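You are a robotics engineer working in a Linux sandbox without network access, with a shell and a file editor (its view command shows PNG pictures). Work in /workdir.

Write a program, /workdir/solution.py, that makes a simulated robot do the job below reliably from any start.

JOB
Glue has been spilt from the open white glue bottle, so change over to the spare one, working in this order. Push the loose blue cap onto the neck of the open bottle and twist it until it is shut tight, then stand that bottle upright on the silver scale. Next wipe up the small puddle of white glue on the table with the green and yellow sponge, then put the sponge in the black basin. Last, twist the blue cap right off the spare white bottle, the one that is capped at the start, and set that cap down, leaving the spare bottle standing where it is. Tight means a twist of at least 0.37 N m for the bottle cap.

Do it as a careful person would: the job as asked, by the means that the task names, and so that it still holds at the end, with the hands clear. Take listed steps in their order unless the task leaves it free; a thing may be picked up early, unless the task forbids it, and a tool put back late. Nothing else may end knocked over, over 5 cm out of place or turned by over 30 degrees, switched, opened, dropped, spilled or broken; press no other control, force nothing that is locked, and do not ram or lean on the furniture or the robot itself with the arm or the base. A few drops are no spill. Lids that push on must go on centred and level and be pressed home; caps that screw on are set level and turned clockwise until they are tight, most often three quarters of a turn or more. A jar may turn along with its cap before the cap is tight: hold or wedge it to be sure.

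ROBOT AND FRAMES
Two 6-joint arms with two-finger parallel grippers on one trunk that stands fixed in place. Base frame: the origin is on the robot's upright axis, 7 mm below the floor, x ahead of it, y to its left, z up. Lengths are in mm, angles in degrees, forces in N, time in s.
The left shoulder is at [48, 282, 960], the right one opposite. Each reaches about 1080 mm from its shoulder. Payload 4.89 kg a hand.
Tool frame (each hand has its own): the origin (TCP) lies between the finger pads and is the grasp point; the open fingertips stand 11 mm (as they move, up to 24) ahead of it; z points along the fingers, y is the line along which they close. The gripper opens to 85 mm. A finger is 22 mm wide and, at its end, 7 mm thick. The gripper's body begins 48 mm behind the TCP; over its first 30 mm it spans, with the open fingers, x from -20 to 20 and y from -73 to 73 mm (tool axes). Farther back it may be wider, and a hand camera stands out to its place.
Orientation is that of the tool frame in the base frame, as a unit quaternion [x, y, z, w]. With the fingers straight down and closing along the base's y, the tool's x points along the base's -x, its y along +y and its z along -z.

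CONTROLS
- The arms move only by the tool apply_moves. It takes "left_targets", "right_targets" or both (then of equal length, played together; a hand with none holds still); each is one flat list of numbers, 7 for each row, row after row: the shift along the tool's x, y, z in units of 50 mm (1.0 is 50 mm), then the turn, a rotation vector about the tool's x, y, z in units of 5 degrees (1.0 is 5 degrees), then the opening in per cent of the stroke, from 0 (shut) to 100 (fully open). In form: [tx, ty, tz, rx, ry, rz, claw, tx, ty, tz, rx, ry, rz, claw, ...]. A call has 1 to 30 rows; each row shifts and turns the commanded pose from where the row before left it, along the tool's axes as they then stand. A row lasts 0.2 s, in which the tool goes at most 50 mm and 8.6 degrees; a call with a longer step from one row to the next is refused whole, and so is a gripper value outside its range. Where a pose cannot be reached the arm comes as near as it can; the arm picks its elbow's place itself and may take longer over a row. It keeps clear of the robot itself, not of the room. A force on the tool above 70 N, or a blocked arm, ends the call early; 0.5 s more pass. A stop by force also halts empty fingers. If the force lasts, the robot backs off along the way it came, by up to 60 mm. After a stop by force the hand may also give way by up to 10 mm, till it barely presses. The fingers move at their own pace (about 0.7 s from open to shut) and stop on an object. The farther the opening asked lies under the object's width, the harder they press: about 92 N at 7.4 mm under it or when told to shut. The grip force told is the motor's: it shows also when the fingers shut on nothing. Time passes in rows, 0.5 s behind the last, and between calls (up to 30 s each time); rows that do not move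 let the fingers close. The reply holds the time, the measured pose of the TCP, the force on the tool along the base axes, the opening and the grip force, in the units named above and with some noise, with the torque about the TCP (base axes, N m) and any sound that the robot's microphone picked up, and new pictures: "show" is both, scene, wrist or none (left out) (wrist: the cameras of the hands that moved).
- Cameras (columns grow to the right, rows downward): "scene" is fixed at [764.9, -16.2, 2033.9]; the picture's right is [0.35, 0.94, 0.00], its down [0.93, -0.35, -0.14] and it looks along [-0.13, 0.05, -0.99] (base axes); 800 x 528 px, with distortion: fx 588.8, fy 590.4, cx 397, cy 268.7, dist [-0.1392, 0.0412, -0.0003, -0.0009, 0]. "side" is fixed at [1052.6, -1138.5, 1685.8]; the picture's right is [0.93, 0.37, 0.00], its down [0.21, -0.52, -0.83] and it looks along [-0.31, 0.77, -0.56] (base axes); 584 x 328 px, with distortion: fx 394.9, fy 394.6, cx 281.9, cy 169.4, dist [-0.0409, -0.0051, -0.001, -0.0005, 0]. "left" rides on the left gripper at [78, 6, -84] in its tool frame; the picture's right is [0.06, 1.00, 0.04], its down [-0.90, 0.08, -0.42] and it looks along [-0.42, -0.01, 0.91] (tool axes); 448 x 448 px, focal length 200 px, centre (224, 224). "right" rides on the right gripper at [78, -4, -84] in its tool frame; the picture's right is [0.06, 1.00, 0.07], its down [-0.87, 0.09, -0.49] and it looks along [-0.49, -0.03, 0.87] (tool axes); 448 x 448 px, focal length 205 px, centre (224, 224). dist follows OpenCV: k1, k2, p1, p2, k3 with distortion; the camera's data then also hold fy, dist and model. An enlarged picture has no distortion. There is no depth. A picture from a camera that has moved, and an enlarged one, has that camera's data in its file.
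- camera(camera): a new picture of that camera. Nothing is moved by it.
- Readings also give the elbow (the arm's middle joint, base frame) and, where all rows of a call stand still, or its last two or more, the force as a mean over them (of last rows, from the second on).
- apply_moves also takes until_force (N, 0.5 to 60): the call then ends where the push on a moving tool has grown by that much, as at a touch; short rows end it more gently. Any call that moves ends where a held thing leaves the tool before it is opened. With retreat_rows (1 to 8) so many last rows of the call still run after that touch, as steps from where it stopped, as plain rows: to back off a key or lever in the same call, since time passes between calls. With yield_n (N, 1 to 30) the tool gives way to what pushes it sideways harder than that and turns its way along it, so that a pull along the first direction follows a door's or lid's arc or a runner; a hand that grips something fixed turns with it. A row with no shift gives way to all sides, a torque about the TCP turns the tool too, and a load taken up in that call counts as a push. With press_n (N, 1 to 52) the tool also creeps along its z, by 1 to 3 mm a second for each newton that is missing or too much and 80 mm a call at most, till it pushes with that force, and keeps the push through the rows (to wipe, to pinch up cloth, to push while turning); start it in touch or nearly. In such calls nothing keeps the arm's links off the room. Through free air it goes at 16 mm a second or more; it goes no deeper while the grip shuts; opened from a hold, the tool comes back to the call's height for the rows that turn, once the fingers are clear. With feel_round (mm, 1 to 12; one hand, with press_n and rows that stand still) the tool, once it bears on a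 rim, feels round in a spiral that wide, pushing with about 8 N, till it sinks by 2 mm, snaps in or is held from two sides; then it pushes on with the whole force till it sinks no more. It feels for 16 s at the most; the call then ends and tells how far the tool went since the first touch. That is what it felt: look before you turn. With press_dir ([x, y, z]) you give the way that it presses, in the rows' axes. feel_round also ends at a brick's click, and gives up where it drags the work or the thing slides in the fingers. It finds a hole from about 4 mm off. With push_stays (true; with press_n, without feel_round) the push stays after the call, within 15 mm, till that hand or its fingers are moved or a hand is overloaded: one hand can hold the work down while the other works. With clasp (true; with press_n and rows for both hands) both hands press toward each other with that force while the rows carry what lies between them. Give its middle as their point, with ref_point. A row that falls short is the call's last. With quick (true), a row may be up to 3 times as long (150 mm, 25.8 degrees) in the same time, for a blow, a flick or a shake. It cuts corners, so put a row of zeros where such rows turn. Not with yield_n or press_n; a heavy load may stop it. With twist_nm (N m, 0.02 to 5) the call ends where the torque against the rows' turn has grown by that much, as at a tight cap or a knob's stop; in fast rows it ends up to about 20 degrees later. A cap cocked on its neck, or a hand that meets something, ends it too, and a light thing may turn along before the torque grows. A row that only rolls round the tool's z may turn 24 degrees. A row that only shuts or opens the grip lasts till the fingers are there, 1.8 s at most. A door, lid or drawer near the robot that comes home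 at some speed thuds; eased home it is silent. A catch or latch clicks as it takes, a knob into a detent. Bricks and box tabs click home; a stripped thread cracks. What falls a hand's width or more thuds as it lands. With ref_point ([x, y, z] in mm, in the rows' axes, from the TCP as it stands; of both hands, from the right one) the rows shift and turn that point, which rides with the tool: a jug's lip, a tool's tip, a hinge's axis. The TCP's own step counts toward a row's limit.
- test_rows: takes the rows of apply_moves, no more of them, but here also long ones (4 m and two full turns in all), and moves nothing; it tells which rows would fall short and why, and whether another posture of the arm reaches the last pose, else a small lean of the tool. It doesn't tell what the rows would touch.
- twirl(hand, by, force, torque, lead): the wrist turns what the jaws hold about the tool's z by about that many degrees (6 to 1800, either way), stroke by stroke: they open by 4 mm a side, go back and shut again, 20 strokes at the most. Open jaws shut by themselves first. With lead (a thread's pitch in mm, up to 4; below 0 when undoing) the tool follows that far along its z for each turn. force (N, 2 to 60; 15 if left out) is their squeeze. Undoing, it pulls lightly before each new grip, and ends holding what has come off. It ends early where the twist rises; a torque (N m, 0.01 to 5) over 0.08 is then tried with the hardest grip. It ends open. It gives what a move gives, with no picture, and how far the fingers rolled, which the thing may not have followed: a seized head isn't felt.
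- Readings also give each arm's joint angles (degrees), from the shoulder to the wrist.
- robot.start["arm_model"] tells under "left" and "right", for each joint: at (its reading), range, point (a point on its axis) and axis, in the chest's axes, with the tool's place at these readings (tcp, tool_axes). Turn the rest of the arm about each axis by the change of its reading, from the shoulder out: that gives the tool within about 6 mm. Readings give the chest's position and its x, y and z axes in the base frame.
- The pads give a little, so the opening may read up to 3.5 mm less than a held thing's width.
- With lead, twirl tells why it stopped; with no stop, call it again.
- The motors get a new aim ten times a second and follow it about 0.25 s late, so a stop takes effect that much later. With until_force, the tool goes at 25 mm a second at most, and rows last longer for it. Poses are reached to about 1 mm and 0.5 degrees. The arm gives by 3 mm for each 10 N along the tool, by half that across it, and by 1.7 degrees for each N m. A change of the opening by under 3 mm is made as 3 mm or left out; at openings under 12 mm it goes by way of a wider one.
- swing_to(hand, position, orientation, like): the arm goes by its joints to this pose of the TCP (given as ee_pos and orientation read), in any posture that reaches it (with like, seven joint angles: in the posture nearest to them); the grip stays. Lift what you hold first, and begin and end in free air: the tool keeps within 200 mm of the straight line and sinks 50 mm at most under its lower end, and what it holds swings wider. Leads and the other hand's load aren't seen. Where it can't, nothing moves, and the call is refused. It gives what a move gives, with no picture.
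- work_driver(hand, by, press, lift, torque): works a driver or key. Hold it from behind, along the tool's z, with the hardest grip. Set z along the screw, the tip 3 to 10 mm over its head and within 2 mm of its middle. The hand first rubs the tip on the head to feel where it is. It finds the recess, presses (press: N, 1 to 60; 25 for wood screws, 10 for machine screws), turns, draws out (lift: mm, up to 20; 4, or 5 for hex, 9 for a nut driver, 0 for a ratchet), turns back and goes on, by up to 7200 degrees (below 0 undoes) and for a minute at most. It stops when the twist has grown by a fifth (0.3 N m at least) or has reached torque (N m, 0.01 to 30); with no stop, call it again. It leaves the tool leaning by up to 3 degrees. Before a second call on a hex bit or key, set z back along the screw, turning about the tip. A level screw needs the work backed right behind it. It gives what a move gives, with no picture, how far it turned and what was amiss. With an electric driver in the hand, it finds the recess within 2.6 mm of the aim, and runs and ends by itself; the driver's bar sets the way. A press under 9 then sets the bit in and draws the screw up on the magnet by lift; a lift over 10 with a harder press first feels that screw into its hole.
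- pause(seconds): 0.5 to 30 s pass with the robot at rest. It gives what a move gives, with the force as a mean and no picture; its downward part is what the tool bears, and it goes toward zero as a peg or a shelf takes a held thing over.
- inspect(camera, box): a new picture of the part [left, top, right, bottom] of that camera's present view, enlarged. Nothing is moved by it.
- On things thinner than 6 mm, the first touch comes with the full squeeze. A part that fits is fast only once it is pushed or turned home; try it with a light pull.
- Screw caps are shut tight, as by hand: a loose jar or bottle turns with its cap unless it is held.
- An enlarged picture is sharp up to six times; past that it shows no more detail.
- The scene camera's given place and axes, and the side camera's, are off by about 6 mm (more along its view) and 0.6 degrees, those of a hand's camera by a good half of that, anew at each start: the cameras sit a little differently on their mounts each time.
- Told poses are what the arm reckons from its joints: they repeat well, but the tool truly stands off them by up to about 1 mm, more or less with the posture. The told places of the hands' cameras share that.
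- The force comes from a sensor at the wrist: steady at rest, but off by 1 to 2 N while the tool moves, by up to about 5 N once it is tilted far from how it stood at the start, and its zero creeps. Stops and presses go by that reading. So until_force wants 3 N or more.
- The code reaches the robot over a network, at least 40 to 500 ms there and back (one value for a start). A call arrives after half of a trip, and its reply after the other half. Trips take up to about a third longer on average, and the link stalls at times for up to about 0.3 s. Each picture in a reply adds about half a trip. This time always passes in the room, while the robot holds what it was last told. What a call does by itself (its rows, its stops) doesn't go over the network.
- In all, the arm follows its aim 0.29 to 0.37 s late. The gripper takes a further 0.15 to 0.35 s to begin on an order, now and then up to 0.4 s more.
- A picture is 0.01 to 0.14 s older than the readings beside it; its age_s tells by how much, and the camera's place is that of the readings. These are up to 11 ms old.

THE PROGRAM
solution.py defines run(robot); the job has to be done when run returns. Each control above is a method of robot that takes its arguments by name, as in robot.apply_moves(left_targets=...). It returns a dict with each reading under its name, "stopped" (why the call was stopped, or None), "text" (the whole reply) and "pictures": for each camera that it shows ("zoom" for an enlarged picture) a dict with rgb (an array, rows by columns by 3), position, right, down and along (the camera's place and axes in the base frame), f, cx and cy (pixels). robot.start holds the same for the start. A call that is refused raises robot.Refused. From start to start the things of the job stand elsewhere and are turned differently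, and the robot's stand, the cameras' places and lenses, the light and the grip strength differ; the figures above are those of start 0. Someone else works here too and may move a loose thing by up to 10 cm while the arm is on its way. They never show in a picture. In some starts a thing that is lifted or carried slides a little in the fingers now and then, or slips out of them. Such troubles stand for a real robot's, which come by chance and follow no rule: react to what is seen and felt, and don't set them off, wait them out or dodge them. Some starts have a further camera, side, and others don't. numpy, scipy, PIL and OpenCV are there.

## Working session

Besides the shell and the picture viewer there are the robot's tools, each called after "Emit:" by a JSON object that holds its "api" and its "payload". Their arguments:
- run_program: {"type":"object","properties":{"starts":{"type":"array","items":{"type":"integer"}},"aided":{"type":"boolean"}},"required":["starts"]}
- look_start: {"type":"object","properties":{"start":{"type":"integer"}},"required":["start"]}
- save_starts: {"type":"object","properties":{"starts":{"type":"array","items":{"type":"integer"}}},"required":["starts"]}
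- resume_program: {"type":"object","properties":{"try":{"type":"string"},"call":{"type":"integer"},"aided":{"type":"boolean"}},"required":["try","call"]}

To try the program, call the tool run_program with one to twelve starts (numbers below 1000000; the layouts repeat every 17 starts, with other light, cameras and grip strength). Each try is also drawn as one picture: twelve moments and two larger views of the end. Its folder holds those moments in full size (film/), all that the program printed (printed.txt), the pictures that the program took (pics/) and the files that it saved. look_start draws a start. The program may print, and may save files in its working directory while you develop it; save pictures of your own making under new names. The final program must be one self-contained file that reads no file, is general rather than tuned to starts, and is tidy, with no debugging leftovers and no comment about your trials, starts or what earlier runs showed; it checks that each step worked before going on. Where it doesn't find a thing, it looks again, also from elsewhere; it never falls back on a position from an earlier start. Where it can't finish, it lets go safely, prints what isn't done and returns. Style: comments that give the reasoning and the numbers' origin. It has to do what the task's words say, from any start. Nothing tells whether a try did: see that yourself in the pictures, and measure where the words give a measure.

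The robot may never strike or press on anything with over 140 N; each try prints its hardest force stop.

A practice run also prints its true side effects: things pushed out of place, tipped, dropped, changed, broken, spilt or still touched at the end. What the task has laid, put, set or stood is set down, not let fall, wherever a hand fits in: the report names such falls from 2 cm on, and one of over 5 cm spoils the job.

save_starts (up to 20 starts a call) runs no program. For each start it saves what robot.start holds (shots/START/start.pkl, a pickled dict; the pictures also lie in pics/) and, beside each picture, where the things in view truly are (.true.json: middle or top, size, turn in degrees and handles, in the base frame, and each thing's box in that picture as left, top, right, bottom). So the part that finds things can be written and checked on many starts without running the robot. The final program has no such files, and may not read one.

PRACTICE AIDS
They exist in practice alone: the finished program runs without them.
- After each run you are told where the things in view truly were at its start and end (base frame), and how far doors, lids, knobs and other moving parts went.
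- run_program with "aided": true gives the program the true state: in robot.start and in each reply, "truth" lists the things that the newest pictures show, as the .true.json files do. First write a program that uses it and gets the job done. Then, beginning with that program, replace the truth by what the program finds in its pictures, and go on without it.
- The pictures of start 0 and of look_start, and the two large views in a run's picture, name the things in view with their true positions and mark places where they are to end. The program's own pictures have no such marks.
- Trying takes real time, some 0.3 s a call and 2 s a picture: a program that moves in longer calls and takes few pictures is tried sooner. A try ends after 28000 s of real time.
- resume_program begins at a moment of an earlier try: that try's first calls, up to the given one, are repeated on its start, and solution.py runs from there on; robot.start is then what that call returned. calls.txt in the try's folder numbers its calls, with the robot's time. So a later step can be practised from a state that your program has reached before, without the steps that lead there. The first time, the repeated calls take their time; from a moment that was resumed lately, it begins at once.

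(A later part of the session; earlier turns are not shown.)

View /tmp/a.png

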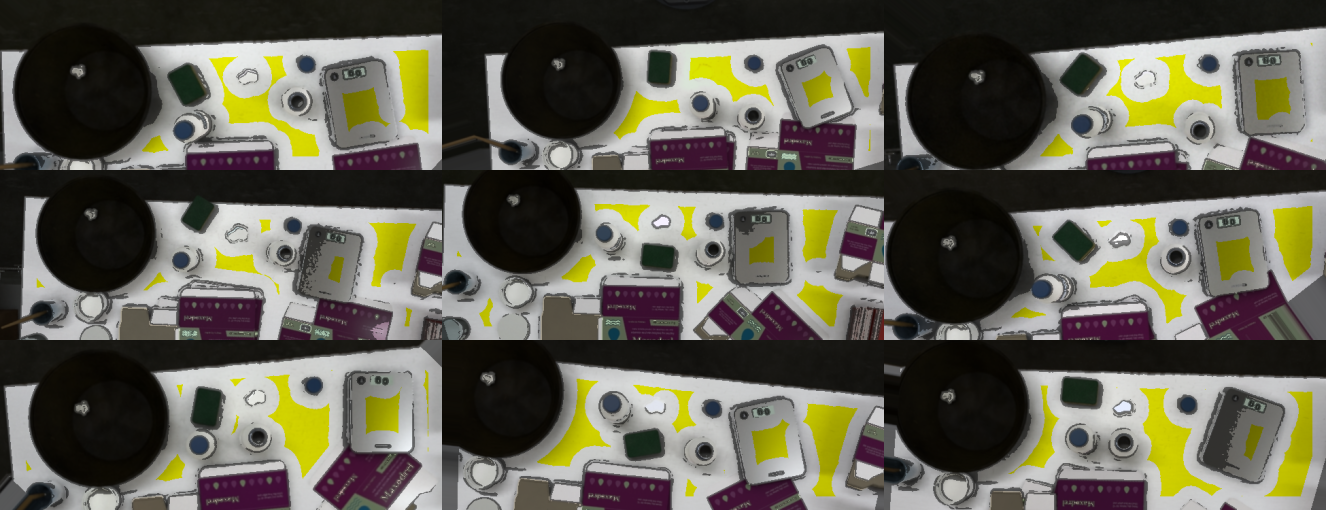

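```bash
cd /workdir && cat dev/p1_arm.py
```

```text
"""Change over to the spare glue bottle.

One hand holds a bottle from the side while the other works its cap from above. Things are
found roughly by the scene camera and measured by a hand's camera just before they are touched.
Lengths are in mm, angles in degrees, forces in N, torques in N m, places in the base frame.
"""
import itertools

import cv2
import numpy as np
from scipy import ndimage
from scipy.optimize import least_squares
from scipy.spatial.transform import Rotation

# Shapes of the things at size 1. The workplace is scaled as a whole, so one measured factor
# (Bench.size) gives all their dimensions.
CAP_R, CAP_H = 20.6, 17.0
CAP_GRIP = 42.4                       # across its ribs, as the fingers feel it
BODY_R, BODY_H = 38.5, 132.0
NECK_R, RIM_H = 18.2, 191.0
COLLAR_R, COLLAR_H = 20.9, 172.5      # the thin blue ring under the thread
CAPPED_H = 194.5                      # top of a cap that is screwed home
SPONGE_L, SPONGE_W, SPONGE_H = 96.0, 64.0, 34.0
BASIN_R, BASIN_H, BASIN_FLOOR = 171.0, 139.0, 4.0
SCALE_L, SCALE_W, SCALE_H = 236.0, 182.0, 20.0

STROKE = 85.0                         # the gripper's full opening
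UP = np.array([0.0, 0.0, 1.0])


class Trouble(Exception):
    """A step did not work out; it may be tried again after a fresh look."""


# ---------------------------------------------------------------------------------------------
# Poses and arms
#
# A pose is [x, y, z, yaw, lean]. The fingers always close along a level line. With no lean they
# point down and the camera trails the heading given by yaw; lean tips them toward that heading.
# Yaw is not wrapped, so that a path between two poses never crosses the wrist's stop.

def pose(xy, z, yaw=0.0, lean=0.0):
    return np.array([xy[0], xy[1], z, yaw, lean], float)


def shifted(p, by):
    return p + np.r_[by, 0.0, 0.0]


def heading(degrees):
    return np.array([np.cos(np.radians(degrees)), np.sin(np.radians(degrees))])


def bearing(v):
    return float(np.degrees(np.arctan2(v[1], v[0])))


def apart(a, b):
    """Level distance between two places."""
    return float(np.hypot(a[0] - b[0], a[1] - b[1]))


def turn(vector):
    return cv2.Rodrigues(np.asarray(vector, float))[0]


def axes(p):
    """The tool's axes at a pose, as columns."""
    return turn(UP * np.radians(p[3])) @ turn([0, -np.radians(p[4]), 0]) @ np.diag([-1.0, 1, -1])


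def between(a, b, mm, degrees):
    """Poses after a, up to b, in even steps no longer than these."""
    d = b - a
    n = max(1, int(np.ceil(max(np.linalg.norm(d[:3]) / mm, np.linalg.norm(d[3:]) / degrees))))
    return [a + d * i / n for i in range(1, n + 1)]


def tip_lead(gap):
    """How far the fingertips stand ahead of the TCP: they swing on 57 mm links, from the
    stated 11 mm when open to 24 mm when shut."""
    return np.sqrt(57.15 ** 2 - (gap / 2 - 6) ** 2) - 33.0


def hand_balls(gap):
    """Balls [x, y, z, r] in the tool frame that fill the fingers, the body and the camera."""
    tip, half = tip_lead(gap), gap / 2
    balls = [[0, 0, -70, 26], [0, 0, -105, 40], [0, 0, -140, 41], [0, 0, -180, 42],
             [80, 0, -94, 26], [55, 0, -110, 20]]
    for side in (-1, 1):
        balls += [[0, side * (half + 3), tip - 11, 11], [0, side * (half + 6), tip - 30, 13],
                  [0, side * (half + 16), tip - 48, 16], [0, side * (32 + half / 2), -66, 21]]
    return np.array(balls, float)


class Arm:
    """One arm: its kinematics, its latest readings and its moves."""

    # Seeds for the two wrist postures. Only with the wrist flipped can the hand lie level with
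    # its camera and the forearm above it, clear of the table.
    UPRIGHT = (10, 0, 0, 85, 85, 90, 10)
    FLIPPED = (5, -5, 0, 110, 5, -75, 0)

    def __init__(self, robot, side, readings):
        self.robot, self.side, self.readings = robot, side, readings
        self.sign = 1 if side == "left" else -1
        model = robot.start["arm_model"][side]
        chest, origin = np.array(readings["chest axes"]), np.array(readings["chest position"])
        self.zero, self.limits = np.array(model["at"]), np.array(model["range"])
        self.pivots = np.array(model["point"]) @ chest + origin
        self.hinges = np.array(model["axis"]) @ chest
        self.zero_tcp = np.array(model["tcp"]) @ chest + origin
        self.zero_axes = (np.array(model["tool_axes"]) @ chest).T
        self.opening = min(self.gap, STROKE)      # the opening last asked for
        self.load = np.zeros((0, 4))              # balls that fill what the hand carries
        self.mount_error = np.zeros(6)            # the camera's shift and turn, tool frame

    def reading(self, name):
        return np.array(self.readings[f"{self.side}_{name}"], float)

    @property
    def gap(self):
        return float(self.reading("finger_gap"))

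    @property
    def joints(self):
        return self.reading("joint angles")

    @property
    def flipped(self):
        return self.joints[5] < 0

    @property
    def axes(self):
        return Rotation.from_quat(self.reading("orientation")).as_matrix()

    @property
    def pose(self):
        r, q = self.axes, self.joints
        rough = 180.0 if self.flipped else self.sign * (q[6] - q[0])
        yaw = rough + (bearing(r[:, 1]) - 90 - rough + 180) % 360 - 180
        lean = np.degrees(np.arctan2(r[:2, 2] @ heading(yaw), -r[2, 2]))
        return np.r_[self.reading("ee_pos"), yaw, lean]

    def forward(self, q):
        """TCP, tool axes, and each joint's pivot and hinge line at these joint angles."""
        r, t, pivots, hinges = np.eye(3), np.zeros(3), [], []
        for pivot, hinge, angle in zip(self.pivots, self.hinges, np.radians(q - self.zero)):
            pivots.append(r @ pivot + t)
            hinges.append(r @ hinge)
            r = r @ turn(hinge * angle)
            t = pivots[-1] - r @ pivot
        return r @ self.zero_tcp + t, r @ self.zero_axes, np.array(pivots), np.array(hinges)

    def solve(self, p, seed=None):
        """Joint angles near the seed that reach a pose, or None."""
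        q, wanted = np.array(self.joints if seed is None else seed, float), axes(p)
        if q[5] > 0:
            q[6] = q[0] + self.sign * p[3]
        for _ in range(40):
            tcp, r, pivots, hinges = self.forward(q)
            # 300 mm, about a link's length, count as much as one radian.
            miss = np.r_[(p[:3] - tcp) / 300, cv2.Rodrigues(wanted @ r.T)[0].ravel()]
            if np.abs(miss).max() < 2e-3:
                # Keep off the stops, and off a straight elbow, where the model's 6 mm matter.
                room = np.delete(np.minimum(q - self.limits[:, 0], self.limits[:, 1] - q), 2)
                return q if room.min() > 3 and q[3] > 14 else None
            jac = np.c_[np.cross(hinges, tcp - pivots) / 300, hinges].T
            step = jac.T @ np.linalg.solve(jac @ jac.T + 1e-3 * np.eye(6), miss)
            q += np.degrees(step * min(1.0, 0.4 / np.abs(step).max()))
        return None

    def balls(self, q, gap=None):
        """Balls [x, y, z, r] that fill the forearm, the wrist, the hand and its load."""
        tcp, r, pivots, hinges = self.forward(q)
        local = np.r_[hand_balls(self.gap if gap is None else gap), self.load]
        # The wrist's last two axes cross 100 mm behind the flange; its housings, about 90 mm
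        # thick, stand out a little past the crossings.
        wrist = pivots[6] - 100 * r[:, 2]
        links = [np.linspace(pivots[3], pivots[4], 7),
                 np.linspace(pivots[4], pivots[5] + 0.15 * (pivots[5] - pivots[4]), 4),
                 np.linspace(pivots[5], wrist + 0.2 * (wrist - pivots[5]), 4)]
        centres = np.vstack(links)
        return np.r_[np.c_[local[:, :3] @ r.T + tcp, local[:, 3]],
                     np.c_[centres, np.full(len(centres), 50.0)]]

    def call(self, control, **arguments):
        reply = getattr(self.robot, control)(**arguments)
        self.readings.update(reply)
        return reply

    def send(self, rows, **options):
        """Play rows [shift in mm, turn in degrees]; tells why they were stopped, or None."""
        table = np.c_[np.array(rows, float) / [50, 50, 50, 5, 5, 5],
                      np.full(len(rows), 100 * self.opening / STROKE)]
        for first in range(0, len(table), 30):
            options[f"{self.side}_targets"] = table[first:first + 30].ravel().tolist()
            stopped = self.call("apply_moves", **options)["stopped"]
            if stopped:
                return stopped
        return None

    def follow(self, waypoints, speed=200.0, **options):
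        """Go through poses in straight lines, at so many mm a second."""
        here = self.pose
        poses = []
        for a, b in zip([here] + list(waypoints), waypoints):
            # A row of rest at each corner keeps the lagging arm from cutting it. Turns of 6.5
            # degrees leave room, within the 8.6 allowed, to take out a stray tilt.
            poses += poses[-1:] + between(a, b, speed * 0.2, 6.5)
        rows, at, r = [], here[:3], self.axes
        for p in poses:
            step = np.degrees(cv2.Rodrigues(r.T @ axes(p))[0].ravel())
            step *= min(1.0, 8.5 / max(np.linalg.norm(step), 1e-9))
            rows.append(np.r_[r.T @ (p[:3] - at), step])
            at, r = p[:3], r @ turn(np.radians(step))
        return self.send(rows, **options)

    def go(self, *waypoints, speed=200.0):
        """Follow a path that is meant to be free, and make sure that the hand arrived."""
        stopped = self.follow(waypoints, speed)
        if stopped or np.linalg.norm(self.pose[:3] - waypoints[-1][:3]) > 8:
            raise Trouble(f"the {self.side} hand did not arrive ({stopped or 'it fell short'})")

    def rise(self, mm, speed=100.0):
        self.go(shifted(self.pose, UP * mm), speed=speed)

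    def wait(self, rows=3, **options):
        return self.send(np.zeros((rows, 6)), **options)

    def grip(self, opening):
        self.opening = float(np.clip(opening, 0, STROKE))
        self.wait(1)

    def weigh(self):
        """Upward force on the tool, as a mean at rest."""
        self.wait(3)
        return self.reading("force")[2]

    def touch_down(self, lowest, force=4.0, speed=12.0):
        """Sink until something bears against the hand; False if nothing does by that height."""
        goal = self.pose
        goal[2] = lowest
        return self.follow([goal], speed, until_force=force) is not None

    def screw(self, degrees, lead, per_row, **options):
        """Roll about the tool's z (clockwise from above if positive), following a thread."""
        n = max(1, int(np.ceil(abs(degrees) / per_row)))
        return self.send([[0, 0, lead * degrees / 360 / n, 0, 0, degrees / n]] * n, **options)

    def roll_room(self, direction):
        """Degrees that the wrist can still roll clockwise (+1) or anticlockwise (-1)."""
        return self.limits[6, 1] - 5 + direction * self.sign * self.joints[6]
```

```bash
cd /workdir && cat dev/p2_vision.py
```

```text
# ---------------------------------------------------------------------------------------------
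# Pictures

class View:
    """An undistorted picture with its camera. Colours are scaled so that white reads 1."""

    def __init__(self, picture, tool_axes=np.eye(3), mount_error=np.zeros(6)):
        self.told_origin = np.array(picture["position"], float)
        self.told_axes = np.array([picture[k] for k in ("right", "down", "along")], float).T
        self.f, self.centre = picture["f"], np.array([picture["cx"], picture["cy"]]) - 0.5
        self.tool_axes = tool_axes
        self.remount(mount_error)
        rgb = cv2.GaussianBlur(np.asarray(picture["rgb"], np.float32), (0, 0), 0.7)
        # The palest fifth of any view here is table or bottle; clipped pixels hide the cast.
        palest = rgb[rgb.min(2) >= np.percentile(rgb.min(2), 80)]
        unclipped = palest[palest.max(1) < 250]
        self.rgb = rgb / np.maximum(np.median(unclipped if len(unclipped) > 200 else palest, 0), 1)

    def remount(self, error):
        """Correct the told camera by a shift (mm) and a turn (degrees) along the tool's axes."""
        self.origin = self.told_origin + self.tool_axes @ error[:3]
        self.axes = turn(self.tool_axes @ np.radians(error[3:])) @ self.told_axes

    def pixels(self, points):
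        local = (np.asarray(points, float) - self.origin) @ self.axes
        return self.centre + self.f * local[..., :2] / np.maximum(local[..., 2:], 1.0)

    def on_level(self, pixels, z):
        """Where the rays through these pixels cross the height z."""
        flat = (np.atleast_2d(pixels) - self.centre) / self.f
        rays = np.c_[flat, np.ones(len(flat))] @ self.axes.T
        return self.origin[:2] + rays[:, :2] * (z - self.origin[2]) / np.minimum(rays[:, 2:], -1e-3)


class Plan:
    """A view redrawn as a map of the level z: rows run along x and columns along y."""

    def __init__(self, view, z, low, high, cell):
        self.low, self.cell = np.array(low, float), cell
        self.xy = np.stack(np.meshgrid(np.arange(low[0], high[0], cell),
                                       np.arange(low[1], high[1], cell), indexing="ij"), -1)
        uv = view.pixels(np.dstack([self.xy, np.full(self.xy.shape[:2], z)])).astype(np.float32)
        self.rgb = cv2.remap(view.rgb, uv, None, cv2.INTER_LINEAR, borderMode=cv2.BORDER_REPLICATE)
        self.seen = ((uv >= 0) & (uv <= np.array(view.rgb.shape[1::-1]) - 1)).all(2)
        self.grey = self.rgb.mean(2)

    def distance(self, place):
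        return np.linalg.norm(self.xy - place[:2], axis=2)

    def ring_mean(self, values, inner, outer):
        """Mean of the values over a ring of these radii around each cell."""
        n = int(outer / self.cell) + 1
        r = np.hypot(*np.mgrid[-n:n + 1, -n:n + 1]) * self.cell
        ring = ((r >= inner) & (r <= outer)).astype(np.float32)
        return cv2.filter2D(values.astype(np.float32), -1, ring / ring.sum())

    def peak(self, score):
        """Place and value of the highest score in sight."""
        score = np.where(self.seen, score, -np.inf)
        cell = np.unravel_index(np.argmax(score), score.shape)
        return self.xy[cell].astype(float), float(score[cell])


def blueness(rgb):
    """Near 0 on the table, about 0.4 on a cap, half that under glare; dark noise is damped."""
    r, g, b = np.moveaxis(rgb, -1, 0)
    # The second term drops the cartons' teal print, the third their magenta.
    return np.minimum.reduce([b - r, 3 * (b - g), 8 * (g - r) + 0.2]) / (b + r + 0.15)


def greenness(rgb):
    """About 0.25 on the sponge's scouring side and under 0.1 on the cartons' pale green."""
    r, g, b = np.moveaxis(rgb, -1, 0)
    return (g - np.maximum(r, b)) / (g + 0.15)


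def blobs(mask, least):
    """Outlines (pixel lists) of the patches that cover at least so many pixels."""
    outlines = cv2.findContours(mask.astype(np.uint8), cv2.RETR_EXTERNAL, cv2.CHAIN_APPROX_NONE)[0]
    return [o[:, 0].astype(np.float32) for o in outlines if cv2.contourArea(o) >= least]


def outer_edge(outline):
    """The points of an outline that lie on its convex hull: glare and fingers only dent it."""
    hull = cv2.convexHull(outline)
    some = outline[::max(1, len(outline) // 200)]
    return some[[cv2.pointPolygonTest(hull, (float(u), float(v)), True) < 1.2 for u, v in some]]


def cylinder_misses(view, edge, xy, bottom, top, radius):
    """By how much each edge pixel's ray misses grazing an upright cylinder."""
    a = view.on_level(edge, top) - xy
    d = view.on_level(edge, bottom) - xy - a
    t = np.clip(-(a * d).sum(1) / np.maximum((d * d).sum(1), 1e-9), 0, 1)
    return np.linalg.norm(a + t[:, None] * d, axis=1) - radius


def find_blue(view, near, within, bottom, top, radius, ring=False, slack=0.06):
    """The blue cylinder (or collar ring) of this shape that stands within reach of a place.

    Gives [x, y, radius] and its edge pixels, or None. slack is the share by which the radius may
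    seem to differ, as it does when the height is only roughly known.
    """
    px = view.f / (np.r_[near[:2], top] - view.origin).dot(view.axes[:, 2])
    mask = (blueness(view.rgb) > 0.13).astype(np.uint8)
    # Close over the glints on a cap's ribs, about 2 mm wide.
    mask = cv2.morphologyEx(mask, cv2.MORPH_CLOSE, np.ones((int(px) * 2 + 1,) * 2, np.uint8))
    best = None
    for outline in blobs(mask, (0.15 if ring else 1.0) * (radius * px) ** 2):
        solid = cv2.contourArea(outline) / cv2.contourArea(cv2.convexHull(outline))
        edge = outer_edge(outline)
        guess = view.on_level(edge, (bottom + top) / 2).mean(0)
        if apart(guess, near) > within + radius or len(edge) < 12 or (solid < 0.7 and not ring):
            continue
        fit = least_squares(lambda v: cylinder_misses(view, edge, v[:2], bottom, top, v[2]),
                            np.r_[guess, radius], loss="soft_l1", f_scale=0.3)
        close = np.abs(fit.fun) < 0.6 + 1 / px
        spokes = view.on_level(edge[close], (bottom + top) / 2) - fit.x[:2]
        sectors = len(np.unique(np.arctan2(spokes[:, 1], spokes[:, 0]) // (np.pi / 9)))
        u, v = np.clip(view.pixels(np.r_[fit.x[:2], top]), 0, np.array(mask.shape[::-1]) - 1)
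        off = abs(fit.x[2] / radius - 1)
        # The neck hides up to half of the collar; a cap shows nearly all of its 18 sectors.
        if (close.mean() > 0.7 and sectors >= (7 if ring else 12) and off < slack + 0.6 / (radius * px)
                and bool(mask[int(v), int(u)]) != ring and apart(fit.x, near) <= within
                and (best is None or off < best[0])):
            best = off, fit.x, edge[close]
    return best and best[1:]


def calibrate(sightings, xy, bottom, top, radius, height_doubt):
    """Fit a hand camera's mounting error and a blue cylinder to views from several sides.

    Gives the error, the cylinder as [x, y, rise over the given height, size factor], and the
    typical miss in mm.
    """
    def misses(v):
        middle, half = (bottom + top) / 2 + v[8], (top - bottom) / 2 * v[9]
        parts = []
        for view, edge in sightings:
            view.remount(v[:6])
            parts.append(cylinder_misses(view, edge, v[6:8], middle - half, middle + half,
                                         radius * v[9]) / np.sqrt(len(edge)))
        return np.concatenate(parts)

    # An outline is good to about 0.1 mm; the mount is stated to be off by some 3 mm and 0.35
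    # degrees, which settles what the views can't tell apart.
    doubt = np.array([3, 3, 3, 0.35, 0.35, 0.35])
    fit = least_squares(lambda v: np.r_[misses(v) / 0.1, v[:6] / doubt, v[8] / height_doubt],
                        np.r_[np.zeros(6), xy, 0.0, 1.0], x_scale="jac")
    return fit.x[:6], fit.x[6:], np.linalg.norm(misses(fit.x)) / np.sqrt(len(sightings))


def find_table(views, low, high):
    """The height at which the views agree best on what lies flat on the table."""
    heights, costs = np.arange(620.0, 940.0, 5.0), []
    for z in heights:
        plans = [Plan(view, z, low, high, 5.0) for view in views]
        gaps = [np.minimum(np.abs(a.rgb - b.rgb).sum(2), 1.2)[a.seen & b.seen]
                for a, b in itertools.combinations(plans, 2)]
        costs.append(np.concatenate(gaps).mean())
    return float(heights[np.argmin(costs)])


def find_cap(views, z, size, low, high):
    """Where several views agree on a cap-sized blue patch at the height z.

    The height tells the loose cap from one on a bottle, which look alike from above.
    """
    sightings = []
    for view in views:
        places = []
        for outline in blobs(blueness(view.rgb) > 0.1, 40):
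            hull = cv2.convexHull(outline)
            middle, (a, b), _ = cv2.minAreaRect(hull)
            place = view.on_level(middle, z)[0]
            depth = (np.r_[place, z] - view.origin).dot(view.axes[:, 2])
            radius = np.sqrt(cv2.contourArea(hull) / np.pi) * depth / view.f
            if (0.65 < radius / (CAP_R * size) < 1.5 and max(a, b) < 1.9 * min(a, b)
                    and cv2.contourArea(outline) > 0.7 * cv2.contourArea(hull)
                    and blueness(view.rgb[int(middle[1]), int(middle[0])]) > 0.05
                    and (place > low).all() and (place < high).all()):
                places.append(place)
        sightings.append(places)
    # Uncorrected cameras disagree by up to about 30 mm; a view that misses the cap counts as 40.
    best = 40.0 * len(views) - 45, None
    for place in itertools.chain(*sightings):
        cost = sum(min([40.0] + [apart(place, other) for other in places]) for places in sightings)
        if cost < best[0]:
            best = cost, place
    return best[1]


def find_mouth(view, table, size, low, high):
    """An open bottle seen from above: a dark colourless disc in white surroundings."""
    plan = Plan(view, table + RIM_H * size, low, high, 1.5)
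    palest, darkest = plan.rgb.max(2), plan.rgb.min(2)
    around = plan.ring_mean(np.minimum(darkest, 0.9), 23 * size, 30 * size)
    place, score = plan.peak(around - plan.ring_mean(2 * palest - darkest, 0, 15 * size))
    return place if score > 0.25 else None


def find_sponge(view, top, size, near, within):
    """Middle and heading of the sponge's long side, from its green face at the height top."""
    best = None
    for outline in blobs(greenness(view.rgb) > 0.12, 100):
        flat = view.on_level(outline, top).astype(np.float32)
        middle, (a, b), angle = cv2.minAreaRect(flat)
        off = abs(max(a, b) / size / SPONGE_L - 1) + abs(min(a, b) / size / SPONGE_W - 1)
        if (off < 0.4 and cv2.contourArea(flat) > 0.65 * a * b and apart(middle, near) < within
                and (best is None or off < best[0])):
            best = off, np.r_[middle, (angle + (90 if b > a else 0) + 90) % 180 - 90]


def find_basin(view, table, size, low, high):
    """The basin's rim: dark all the way round inside, with the pale table outside."""
    plan = Plan(view, table + BASIN_H * size, np.array(low) - 200, np.array(high) + 200, 2.5)
    pale, r = np.clip(plan.grey, 0.15, 0.5), BASIN_R * size
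    place, score = plan.peak(plan.ring_mean(pale, r, r + 10) - plan.ring_mean(pale, r - 10, r)
                             - plan.ring_mean(pale - 0.15, 0, r - 10))
    return place if score > 0.06 else None


def find_scale(view, table, size, low, high):
    """Middle of the scale and its heading, from the display toward the pan.

    Its mirror-like top shows anything from grey to white, so it is known by its outline and by
    the dark tare button in one corner.
    """
    plan = Plan(view, table + SCALE_H * size, low, high, 2.0)
    grey = np.log(plan.grey + 0.15)
    slope = np.dstack([ndimage.gaussian_filter(grey, 1.0, order) for order in ((1, 0), (0, 1))])
    dip = ndimage.grey_closing(grey, 13) - grey       # dark spots under 26 mm; the button has 20
    button = (plan.ring_mean(dip, 4 * size, 9 * size) - plan.ring_mean(dip, 12 * size, 16 * size)
              - 2 * plan.ring_mean(np.ptp(plan.rgb, axis=2), 0, 16 * size)) * plan.seen
    spots = np.argwhere((button == ndimage.maximum_filter(button, 9)) & (button > 0.05))
    # The four straight sides as seen from the button, which sits 92 mm before the middle and
    # 60 mm to its right; each may be met up to 4 mm to either side.
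    t = np.linspace(-0.38, 0.38, 20)
    sides = np.array([np.c_[np.full(20, k), t] for k in (-0.5, 0.5)]
                     + [np.c_[t, np.full(20, k)] for k in (-0.5, 0.5)]) * [SCALE_L, SCALE_W]
    normals, to_middle = np.array([[1.0, 0], [1, 0], [0, 1], [0, 1]]), np.array([92.0, 60.0])
    probes = (sides + to_middle) * size + np.arange(-4, 5, 2)[:, None, None, None] * normals[:, None]
    best = 0.65, None                                 # three sides of the four have to show
    for spot in sorted(spots, key=lambda cell: -button[tuple(cell)])[:25]:
        for angle in range(-180, 180, 2):
            r = np.array([heading(angle), heading(angle + 90)])
            cells = np.clip(np.rint(spot + probes @ r / plan.cell), 0, np.array(grey.shape) - 1)
            met = slope[cells[..., 0].astype(int), cells[..., 1].astype(int)] @ r.T
            across = np.abs(met * normals[:, None]).sum(-1) - np.abs(met * normals[:, None, ::-1]).sum(-1)
            score = np.sqrt(np.clip(across / 0.04, 0, 1)).mean(2).max(0).mean()
            score *= min(1.0, 0.7 + button[tuple(spot)])
            if score > best[0]:
                best = score, np.r_[plan.xy[tuple(spot)] + to_middle * size @ r, angle]
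    return best[1]


def find_puddle(views, table, low, high):
    """White on white: a pale patch some 50 mm across whose rim is darker all the way round."""
    total = 0.0
    for view in views:
        plan = Plan(view, table, low, high, 2.0)
        slope = np.dstack([ndimage.gaussian_filter(plan.grey, 0.7, o) for o in ((1, 0), (0, 1))])
        slope -= ndimage.gaussian_filter(slope, (4, 4, 0))        # soft shadows don't count
        closed = np.zeros_like(plan.grey)
        for angle in np.arange(16) * 22.5:
            spoke = np.zeros((41, 41), np.uint8)                  # from 12 to 40 mm out
            spoke[tuple(np.rint(20 + np.outer(heading(angle), np.arange(6, 21))).astype(int))] = 1
            drop = cv2.dilate((-slope @ heading(angle)).astype(np.float32), spoke)
            closed += np.clip((drop - 0.008) / 0.016, 0, 1) / 16  # the table's grain is below this
        pale = (plan.grey > 0.6) & (np.ptp(plan.rgb, axis=2) < 0.2) & plan.seen
        closed *= ndimage.distance_transform_edt(pale) * plan.cell > 40
        total = total + ndimage.gaussian_filter(closed ** 2, 3) / len(views)
    plan.seen[:] = True
    place, score = plan.peak(total)
    find_puddle.score = score, plan.peak(total * (plan.distance(place) > 50))
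    return place if score > 0.3 else None


def bare_table(view, table, low, high):
    """A map, and for each of its cells how far the bare table reaches around it."""
    plan = Plan(view, table, low, high, 2.0)
    # The cartons' white flaps have the table's colour but show by their edges.
    even = ndimage.gaussian_gradient_magnitude(plan.grey, 1.0) < 0.03
    bare = (plan.grey > 0.5) & (np.ptp(plan.rgb, axis=2) < 0.15) & even & plan.seen
    return plan, ndimage.distance_transform_edt(np.pad(bare, 1))[1:-1, 1:-1] * plan.cell


def find_glue(before, after, table, puddle):
    """Places where glue still shows around a wiped puddle, the largest first.

    Both views are from one standpoint, so the table's own scratches cancel. Under the old puddle
    they can't; there they are told from glue by being dark only, while glue gleams.
    """
    old, new = (Plan(view, table, puddle - 125, puddle + 125, 1.0) for view in (before, after))

    def relief(plan):
        return plan.grey / (cv2.medianBlur(np.clip(plan.grey * 170, 1, 255).astype(np.uint8), 21) / 170) - 1

    now, then = relief(new), relief(old)
    fresh = np.abs(now) - 1.3 * ndimage.maximum_filter(np.abs(then), 5)
    marks = np.where(new.distance(puddle) < 45, np.maximum(now, -now - 0.08), fresh) > 0.045
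    # Leave out the edges of the hand and of other things, which are dark or coloured.
    pale = np.minimum(old.rgb.min(2), new.rgb.min(2)) > 0.55
    marks &= ndimage.distance_transform_edt(pale & new.seen) > 12
    groups, count = ndimage.label(ndimage.binary_dilation(marks, iterations=5))
    spots = [new.xy[marks & (groups == i + 1)] for i in range(count)]
    return [spot.mean(0) for spot in sorted(spots, key=len, reverse=True) if len(spot) >= 8]
```

```bash
cd /workdir && cat dev/collect.py dev/common.py dev/data.py dev/mont.py; ls dev runs | head -100
```

```text
import json
def proj(c,P):
    P=np.asarray(P,float)-c['position'];z=P@c['along'];x=P@c['right']/z;y=P@c['down']/z
    if 'dist' in c:
        k1,k2=c['dist'][:2];r2=x*x+y*y;k=1+k1*r2+k2*r2**2;x,y=x*k,y*k
    return np.stack([c['cx']+c['f']*x,c['cy']+c.get('fy',c['f'])*y],-1)
def run(robot):
    rd=dict(robot.start);A={h:Arm(robot,h,rd) for h in('left','right')};T=robot.start['truth'];log={}
    th=lambda n:[x for x in T if x['name']==n]
    ob,sp=sorted(th('glue bottle'),key=lambda x:-x['centre'][1]);z0,z1=ob['foot_top_z']
    mount={}
    for h,a in A.items():
        c=robot.start['pictures'][h];mount[h]={k:a.axes.T@c[k] for k in('right','down','along')};mount[h]['position']=a.axes.T@(c['position']-a.pose[:3])
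    def zoom(tag,cam,pts):
        c=dict(robot.start['pictures'][cam])
        if cam in A:
            c.update({k:A[cam].axes@v for k,v in mount[cam].items()});c['position']=c['position']+A[cam].pose[:3]
        uv=proj(c,pts);H,W=c['rgb'].shape[:2];lo=np.clip(uv.min(0),0,[W-20,H-20]);hi=np.clip(uv.max(0),lo+20,[W,H])
        r=robot.inspect(camera=cam,box=[int(v) for v in(*lo,*hi)]);p=r['pictures']['zoom']
        cv2.imwrite(f'c_{tag}.png',p['rgb'][...,::-1]);d={k:np.asarray(v).tolist() for k,v in p.items() if k!='rgb'}
        if cam in A: d.update(tcp=A[cam].pose[:3].tolist(),R=A[cam].axes.tolist())
        json.dump(d,open(f'c_{tag}.json','w'));json.dump(r['truth'],open(f't_{tag}.json','w'))
    cube=lambda c,r:np.array(c)+np.array(list(itertools.product((-1,1),repeat=3)))*r
    def park(a): a.go(pose([480,a.sign*300],1200,-a.sign*25,25))
    for a in A.values(): park(a)
    zoom('scene','scene',cube([720,20,800],[220,600,0]))
    for h,a in A.items(): zoom('park'+h,h,cube([720,a.sign*80,880],[160,250,130]))
    for h,b in(('left',ob),('right',sp)):
        a=A[h];xy=np.array(b['centre'][:2]);out=bearing(xy-a.pivots[0][:2])
        for i,(dy,up,back) in enumerate(((0,90,60),(90,55,15),(-90,55,15),(0,50,10))):
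            p=pose(xy-heading(out)*back-heading(out+dy)*5,z1+up,out+dy)
            while a.solve(p) is None: p[:2]-=heading(out)*10;print('pull',h,i)
            a.go(p);zoom(f'{h}{i}',h,cube([*xy,z1-10],[35,35,10]))
        if h=='left':
            c=min(th('bottle cap'),key=lambda x:x['centre'][2])['centre']
            a.go(pose(c,z1+55,0));zoom('cap',h,cube(c,[50,50,10]))
            c=th('kitchen scale pan')[0]['top'];a.go(pose(c,z1+55,0));zoom('scale',h,cube(c,[190,170,0]))
        else:
            c=th('sponge')[0]['centre'];a.go(pose(c,z1+55,0));zoom('sponge',h,cube(c,[100,100,10]))
            c=th('black basin')[0]['top'];a.go(pose(c,z1+70,0));zoom('basin',h,cube(c,[300,300,10]))
        park(a)
import pickle,json,cv2,numpy as np
def load(s): return pickle.load(open(f'/workdir/shots/{s}/start.pkl','rb'))
def truth(s):
    out=[]
    import glob
    for f in sorted(glob.glob(f'/workdir/shots/{s}/pics/*.true.json')):
        out+=json.load(open(f))['things']
    return out
def project(c,P):
    P=np.asarray(P,float)-c['position']
    z=P@c['along'];x=P@c['right']/z;y=P@c['down']/z
    if c.get('dist') is not None:
        k1,k2,p1,p2,k3=c['dist'];r2=x*x+y*y;k=1+k1*r2+k2*r2**2+k3*r2**3
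        x,y=x*k+2*p1*x*y+p2*(r2+2*x*x),y*k+p1*(r2+2*y*y)+2*p2*x*y
    return np.stack([c['cx']+c['f']*x,c['cy']+c.get('fy',c['f'])*y],-1)
def top(c,z,x0,x1,y0,y1,res):
    X,Y=np.meshgrid(np.arange(x0,x1,res),np.arange(y0,y1,res),indexing='ij')
    uv=project(c,np.stack([X,Y,np.full_like(X,z,dtype=float)],-1)).astype(np.float32)
    return cv2.remap(c['rgb'],uv[...,0],uv[...,1],cv2.INTER_LINEAR)
def pic(path):
    c=json.load(open(path[:-4]+'.json'));c={k:(np.array(v) if isinstance(v,list) else v) for k,v in c.items()}
    c['rgb']=cv2.imread(path)[...,::-1].copy();return c
def ray(c,uv):
    K=np.array([[c['f'],0,c['cx']],[0,c.get('fy',c['f']),c['cy']],[0,0,1.]])
    n=cv2.undistortPoints(np.array(uv,float).reshape(-1,1,2),K,np.array(c.get('dist',np.zeros(5)),float)).reshape(-1,2)
    return n[:,:1]*c['right']+n[:,1:]*c['down']+c['along']
def onplane(c,uv,z):
    d=ray(c,uv);return c['position']+d*((z-c['position'][2])/d[:,2:])
import glob,json,cv2,numpy as np,time
exec(open('/workdir/dev/p1_arm.py').read()+open('/workdir/dev/p2_vision.py').read())
from common import pic,truth
np.set_printoptions(precision=1,suppress=True,linewidth=200)
RUNS=sorted(glob.glob('/workdir/runs/01[12]_*'))
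def view(d,tag,err=np.zeros(6)):
    p=pic(f'{d}/c_{tag}.png');return View(p,p.get('R',np.eye(3)),err)
def facts(d):
    n=int(d.split('start')[1]);T=truth(n%17);th=lambda k:[x for x in T if x['name']==k]
    bs=sorted(th('glue bottle'),key=lambda x:-x['centre'][1]);z0,z1=bs[0]['foot_top_z'];pan=th('kitchen scale pan')[0]
    c=np.array(th('sponge')[0]['corners']);e=max([c[1]-c[0],c[2]-c[1]],key=np.linalg.norm)
    s=np.mean([bs[0]['size'][2]/191,pan['size'][0]/156.7,pan['size'][1]/150.3])
    return dict(n=n,z0=z0,s=s,open=np.array(bs[0]['centre'][:2]),spare=np.array(bs[-1]['centre'][:2]),cap=np.array(min(th('bottle cap'),key=lambda x:x['centre'][2])['centre'][:2]),
      sponge=np.r_[th('sponge')[0]['centre'][:2],(bearing(e)+90)%180-90],basin=np.array(th('black basin')[0]['top'][:2]),scale=np.r_[np.array(pan['top'][:2])-19*s*heading(pan['yaw']+90),pan['yaw']+90],pan=np.array(pan['top']))
LOW,HIGH=(450,-650),(950,650)
import sys,cv2,numpy as np
def mont(fs,cols,out='/tmp/a.png',h=448):
    ims=[cv2.imread(f) if isinstance(f,str) else f for f in fs]
    ims=[cv2.resize(i,(int(i.shape[1]*h/i.shape[0]),h),interpolation=cv2.INTER_AREA if i.shape[0]>h else cv2.INTER_CUBIC) for i in ims]
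    for i,f in zip(ims,fs):
        if isinstance(f,str): cv2.putText(i,f.split('/')[-1][:-4],(3,14),0,0.5,(0,255,255),1)
    rows=[np.hstack(ims[i:i+cols]) for i in range(0,len(ims),cols)];W=max(r.shape[1] for r in rows)
    cv2.imwrite(out,np.vstack([np.pad(r,((0,0),(0,W-r.shape[1]),(0,0))) for r in rows]))
if __name__=='__main__': mont(sys.argv[3:],int(sys.argv[1]),h=int(sys.argv[2]))
dev:
collect.py
common.py
data.py
lib0.py
mont.py
p1_arm.py
p2_vision.py
t1.py
t2.py

runs:
002_start0
003_start0
004_start0
005_start0
006_start0
007_start0
008_start0
009_start0
010_start0
011_start1
011_start15
011_start4
012_start19
012_start20
012_start22
012_start23
012_start24
012_start25
012_start26
012_start27
012_start29
012_start30
012_start31
012_start33
```

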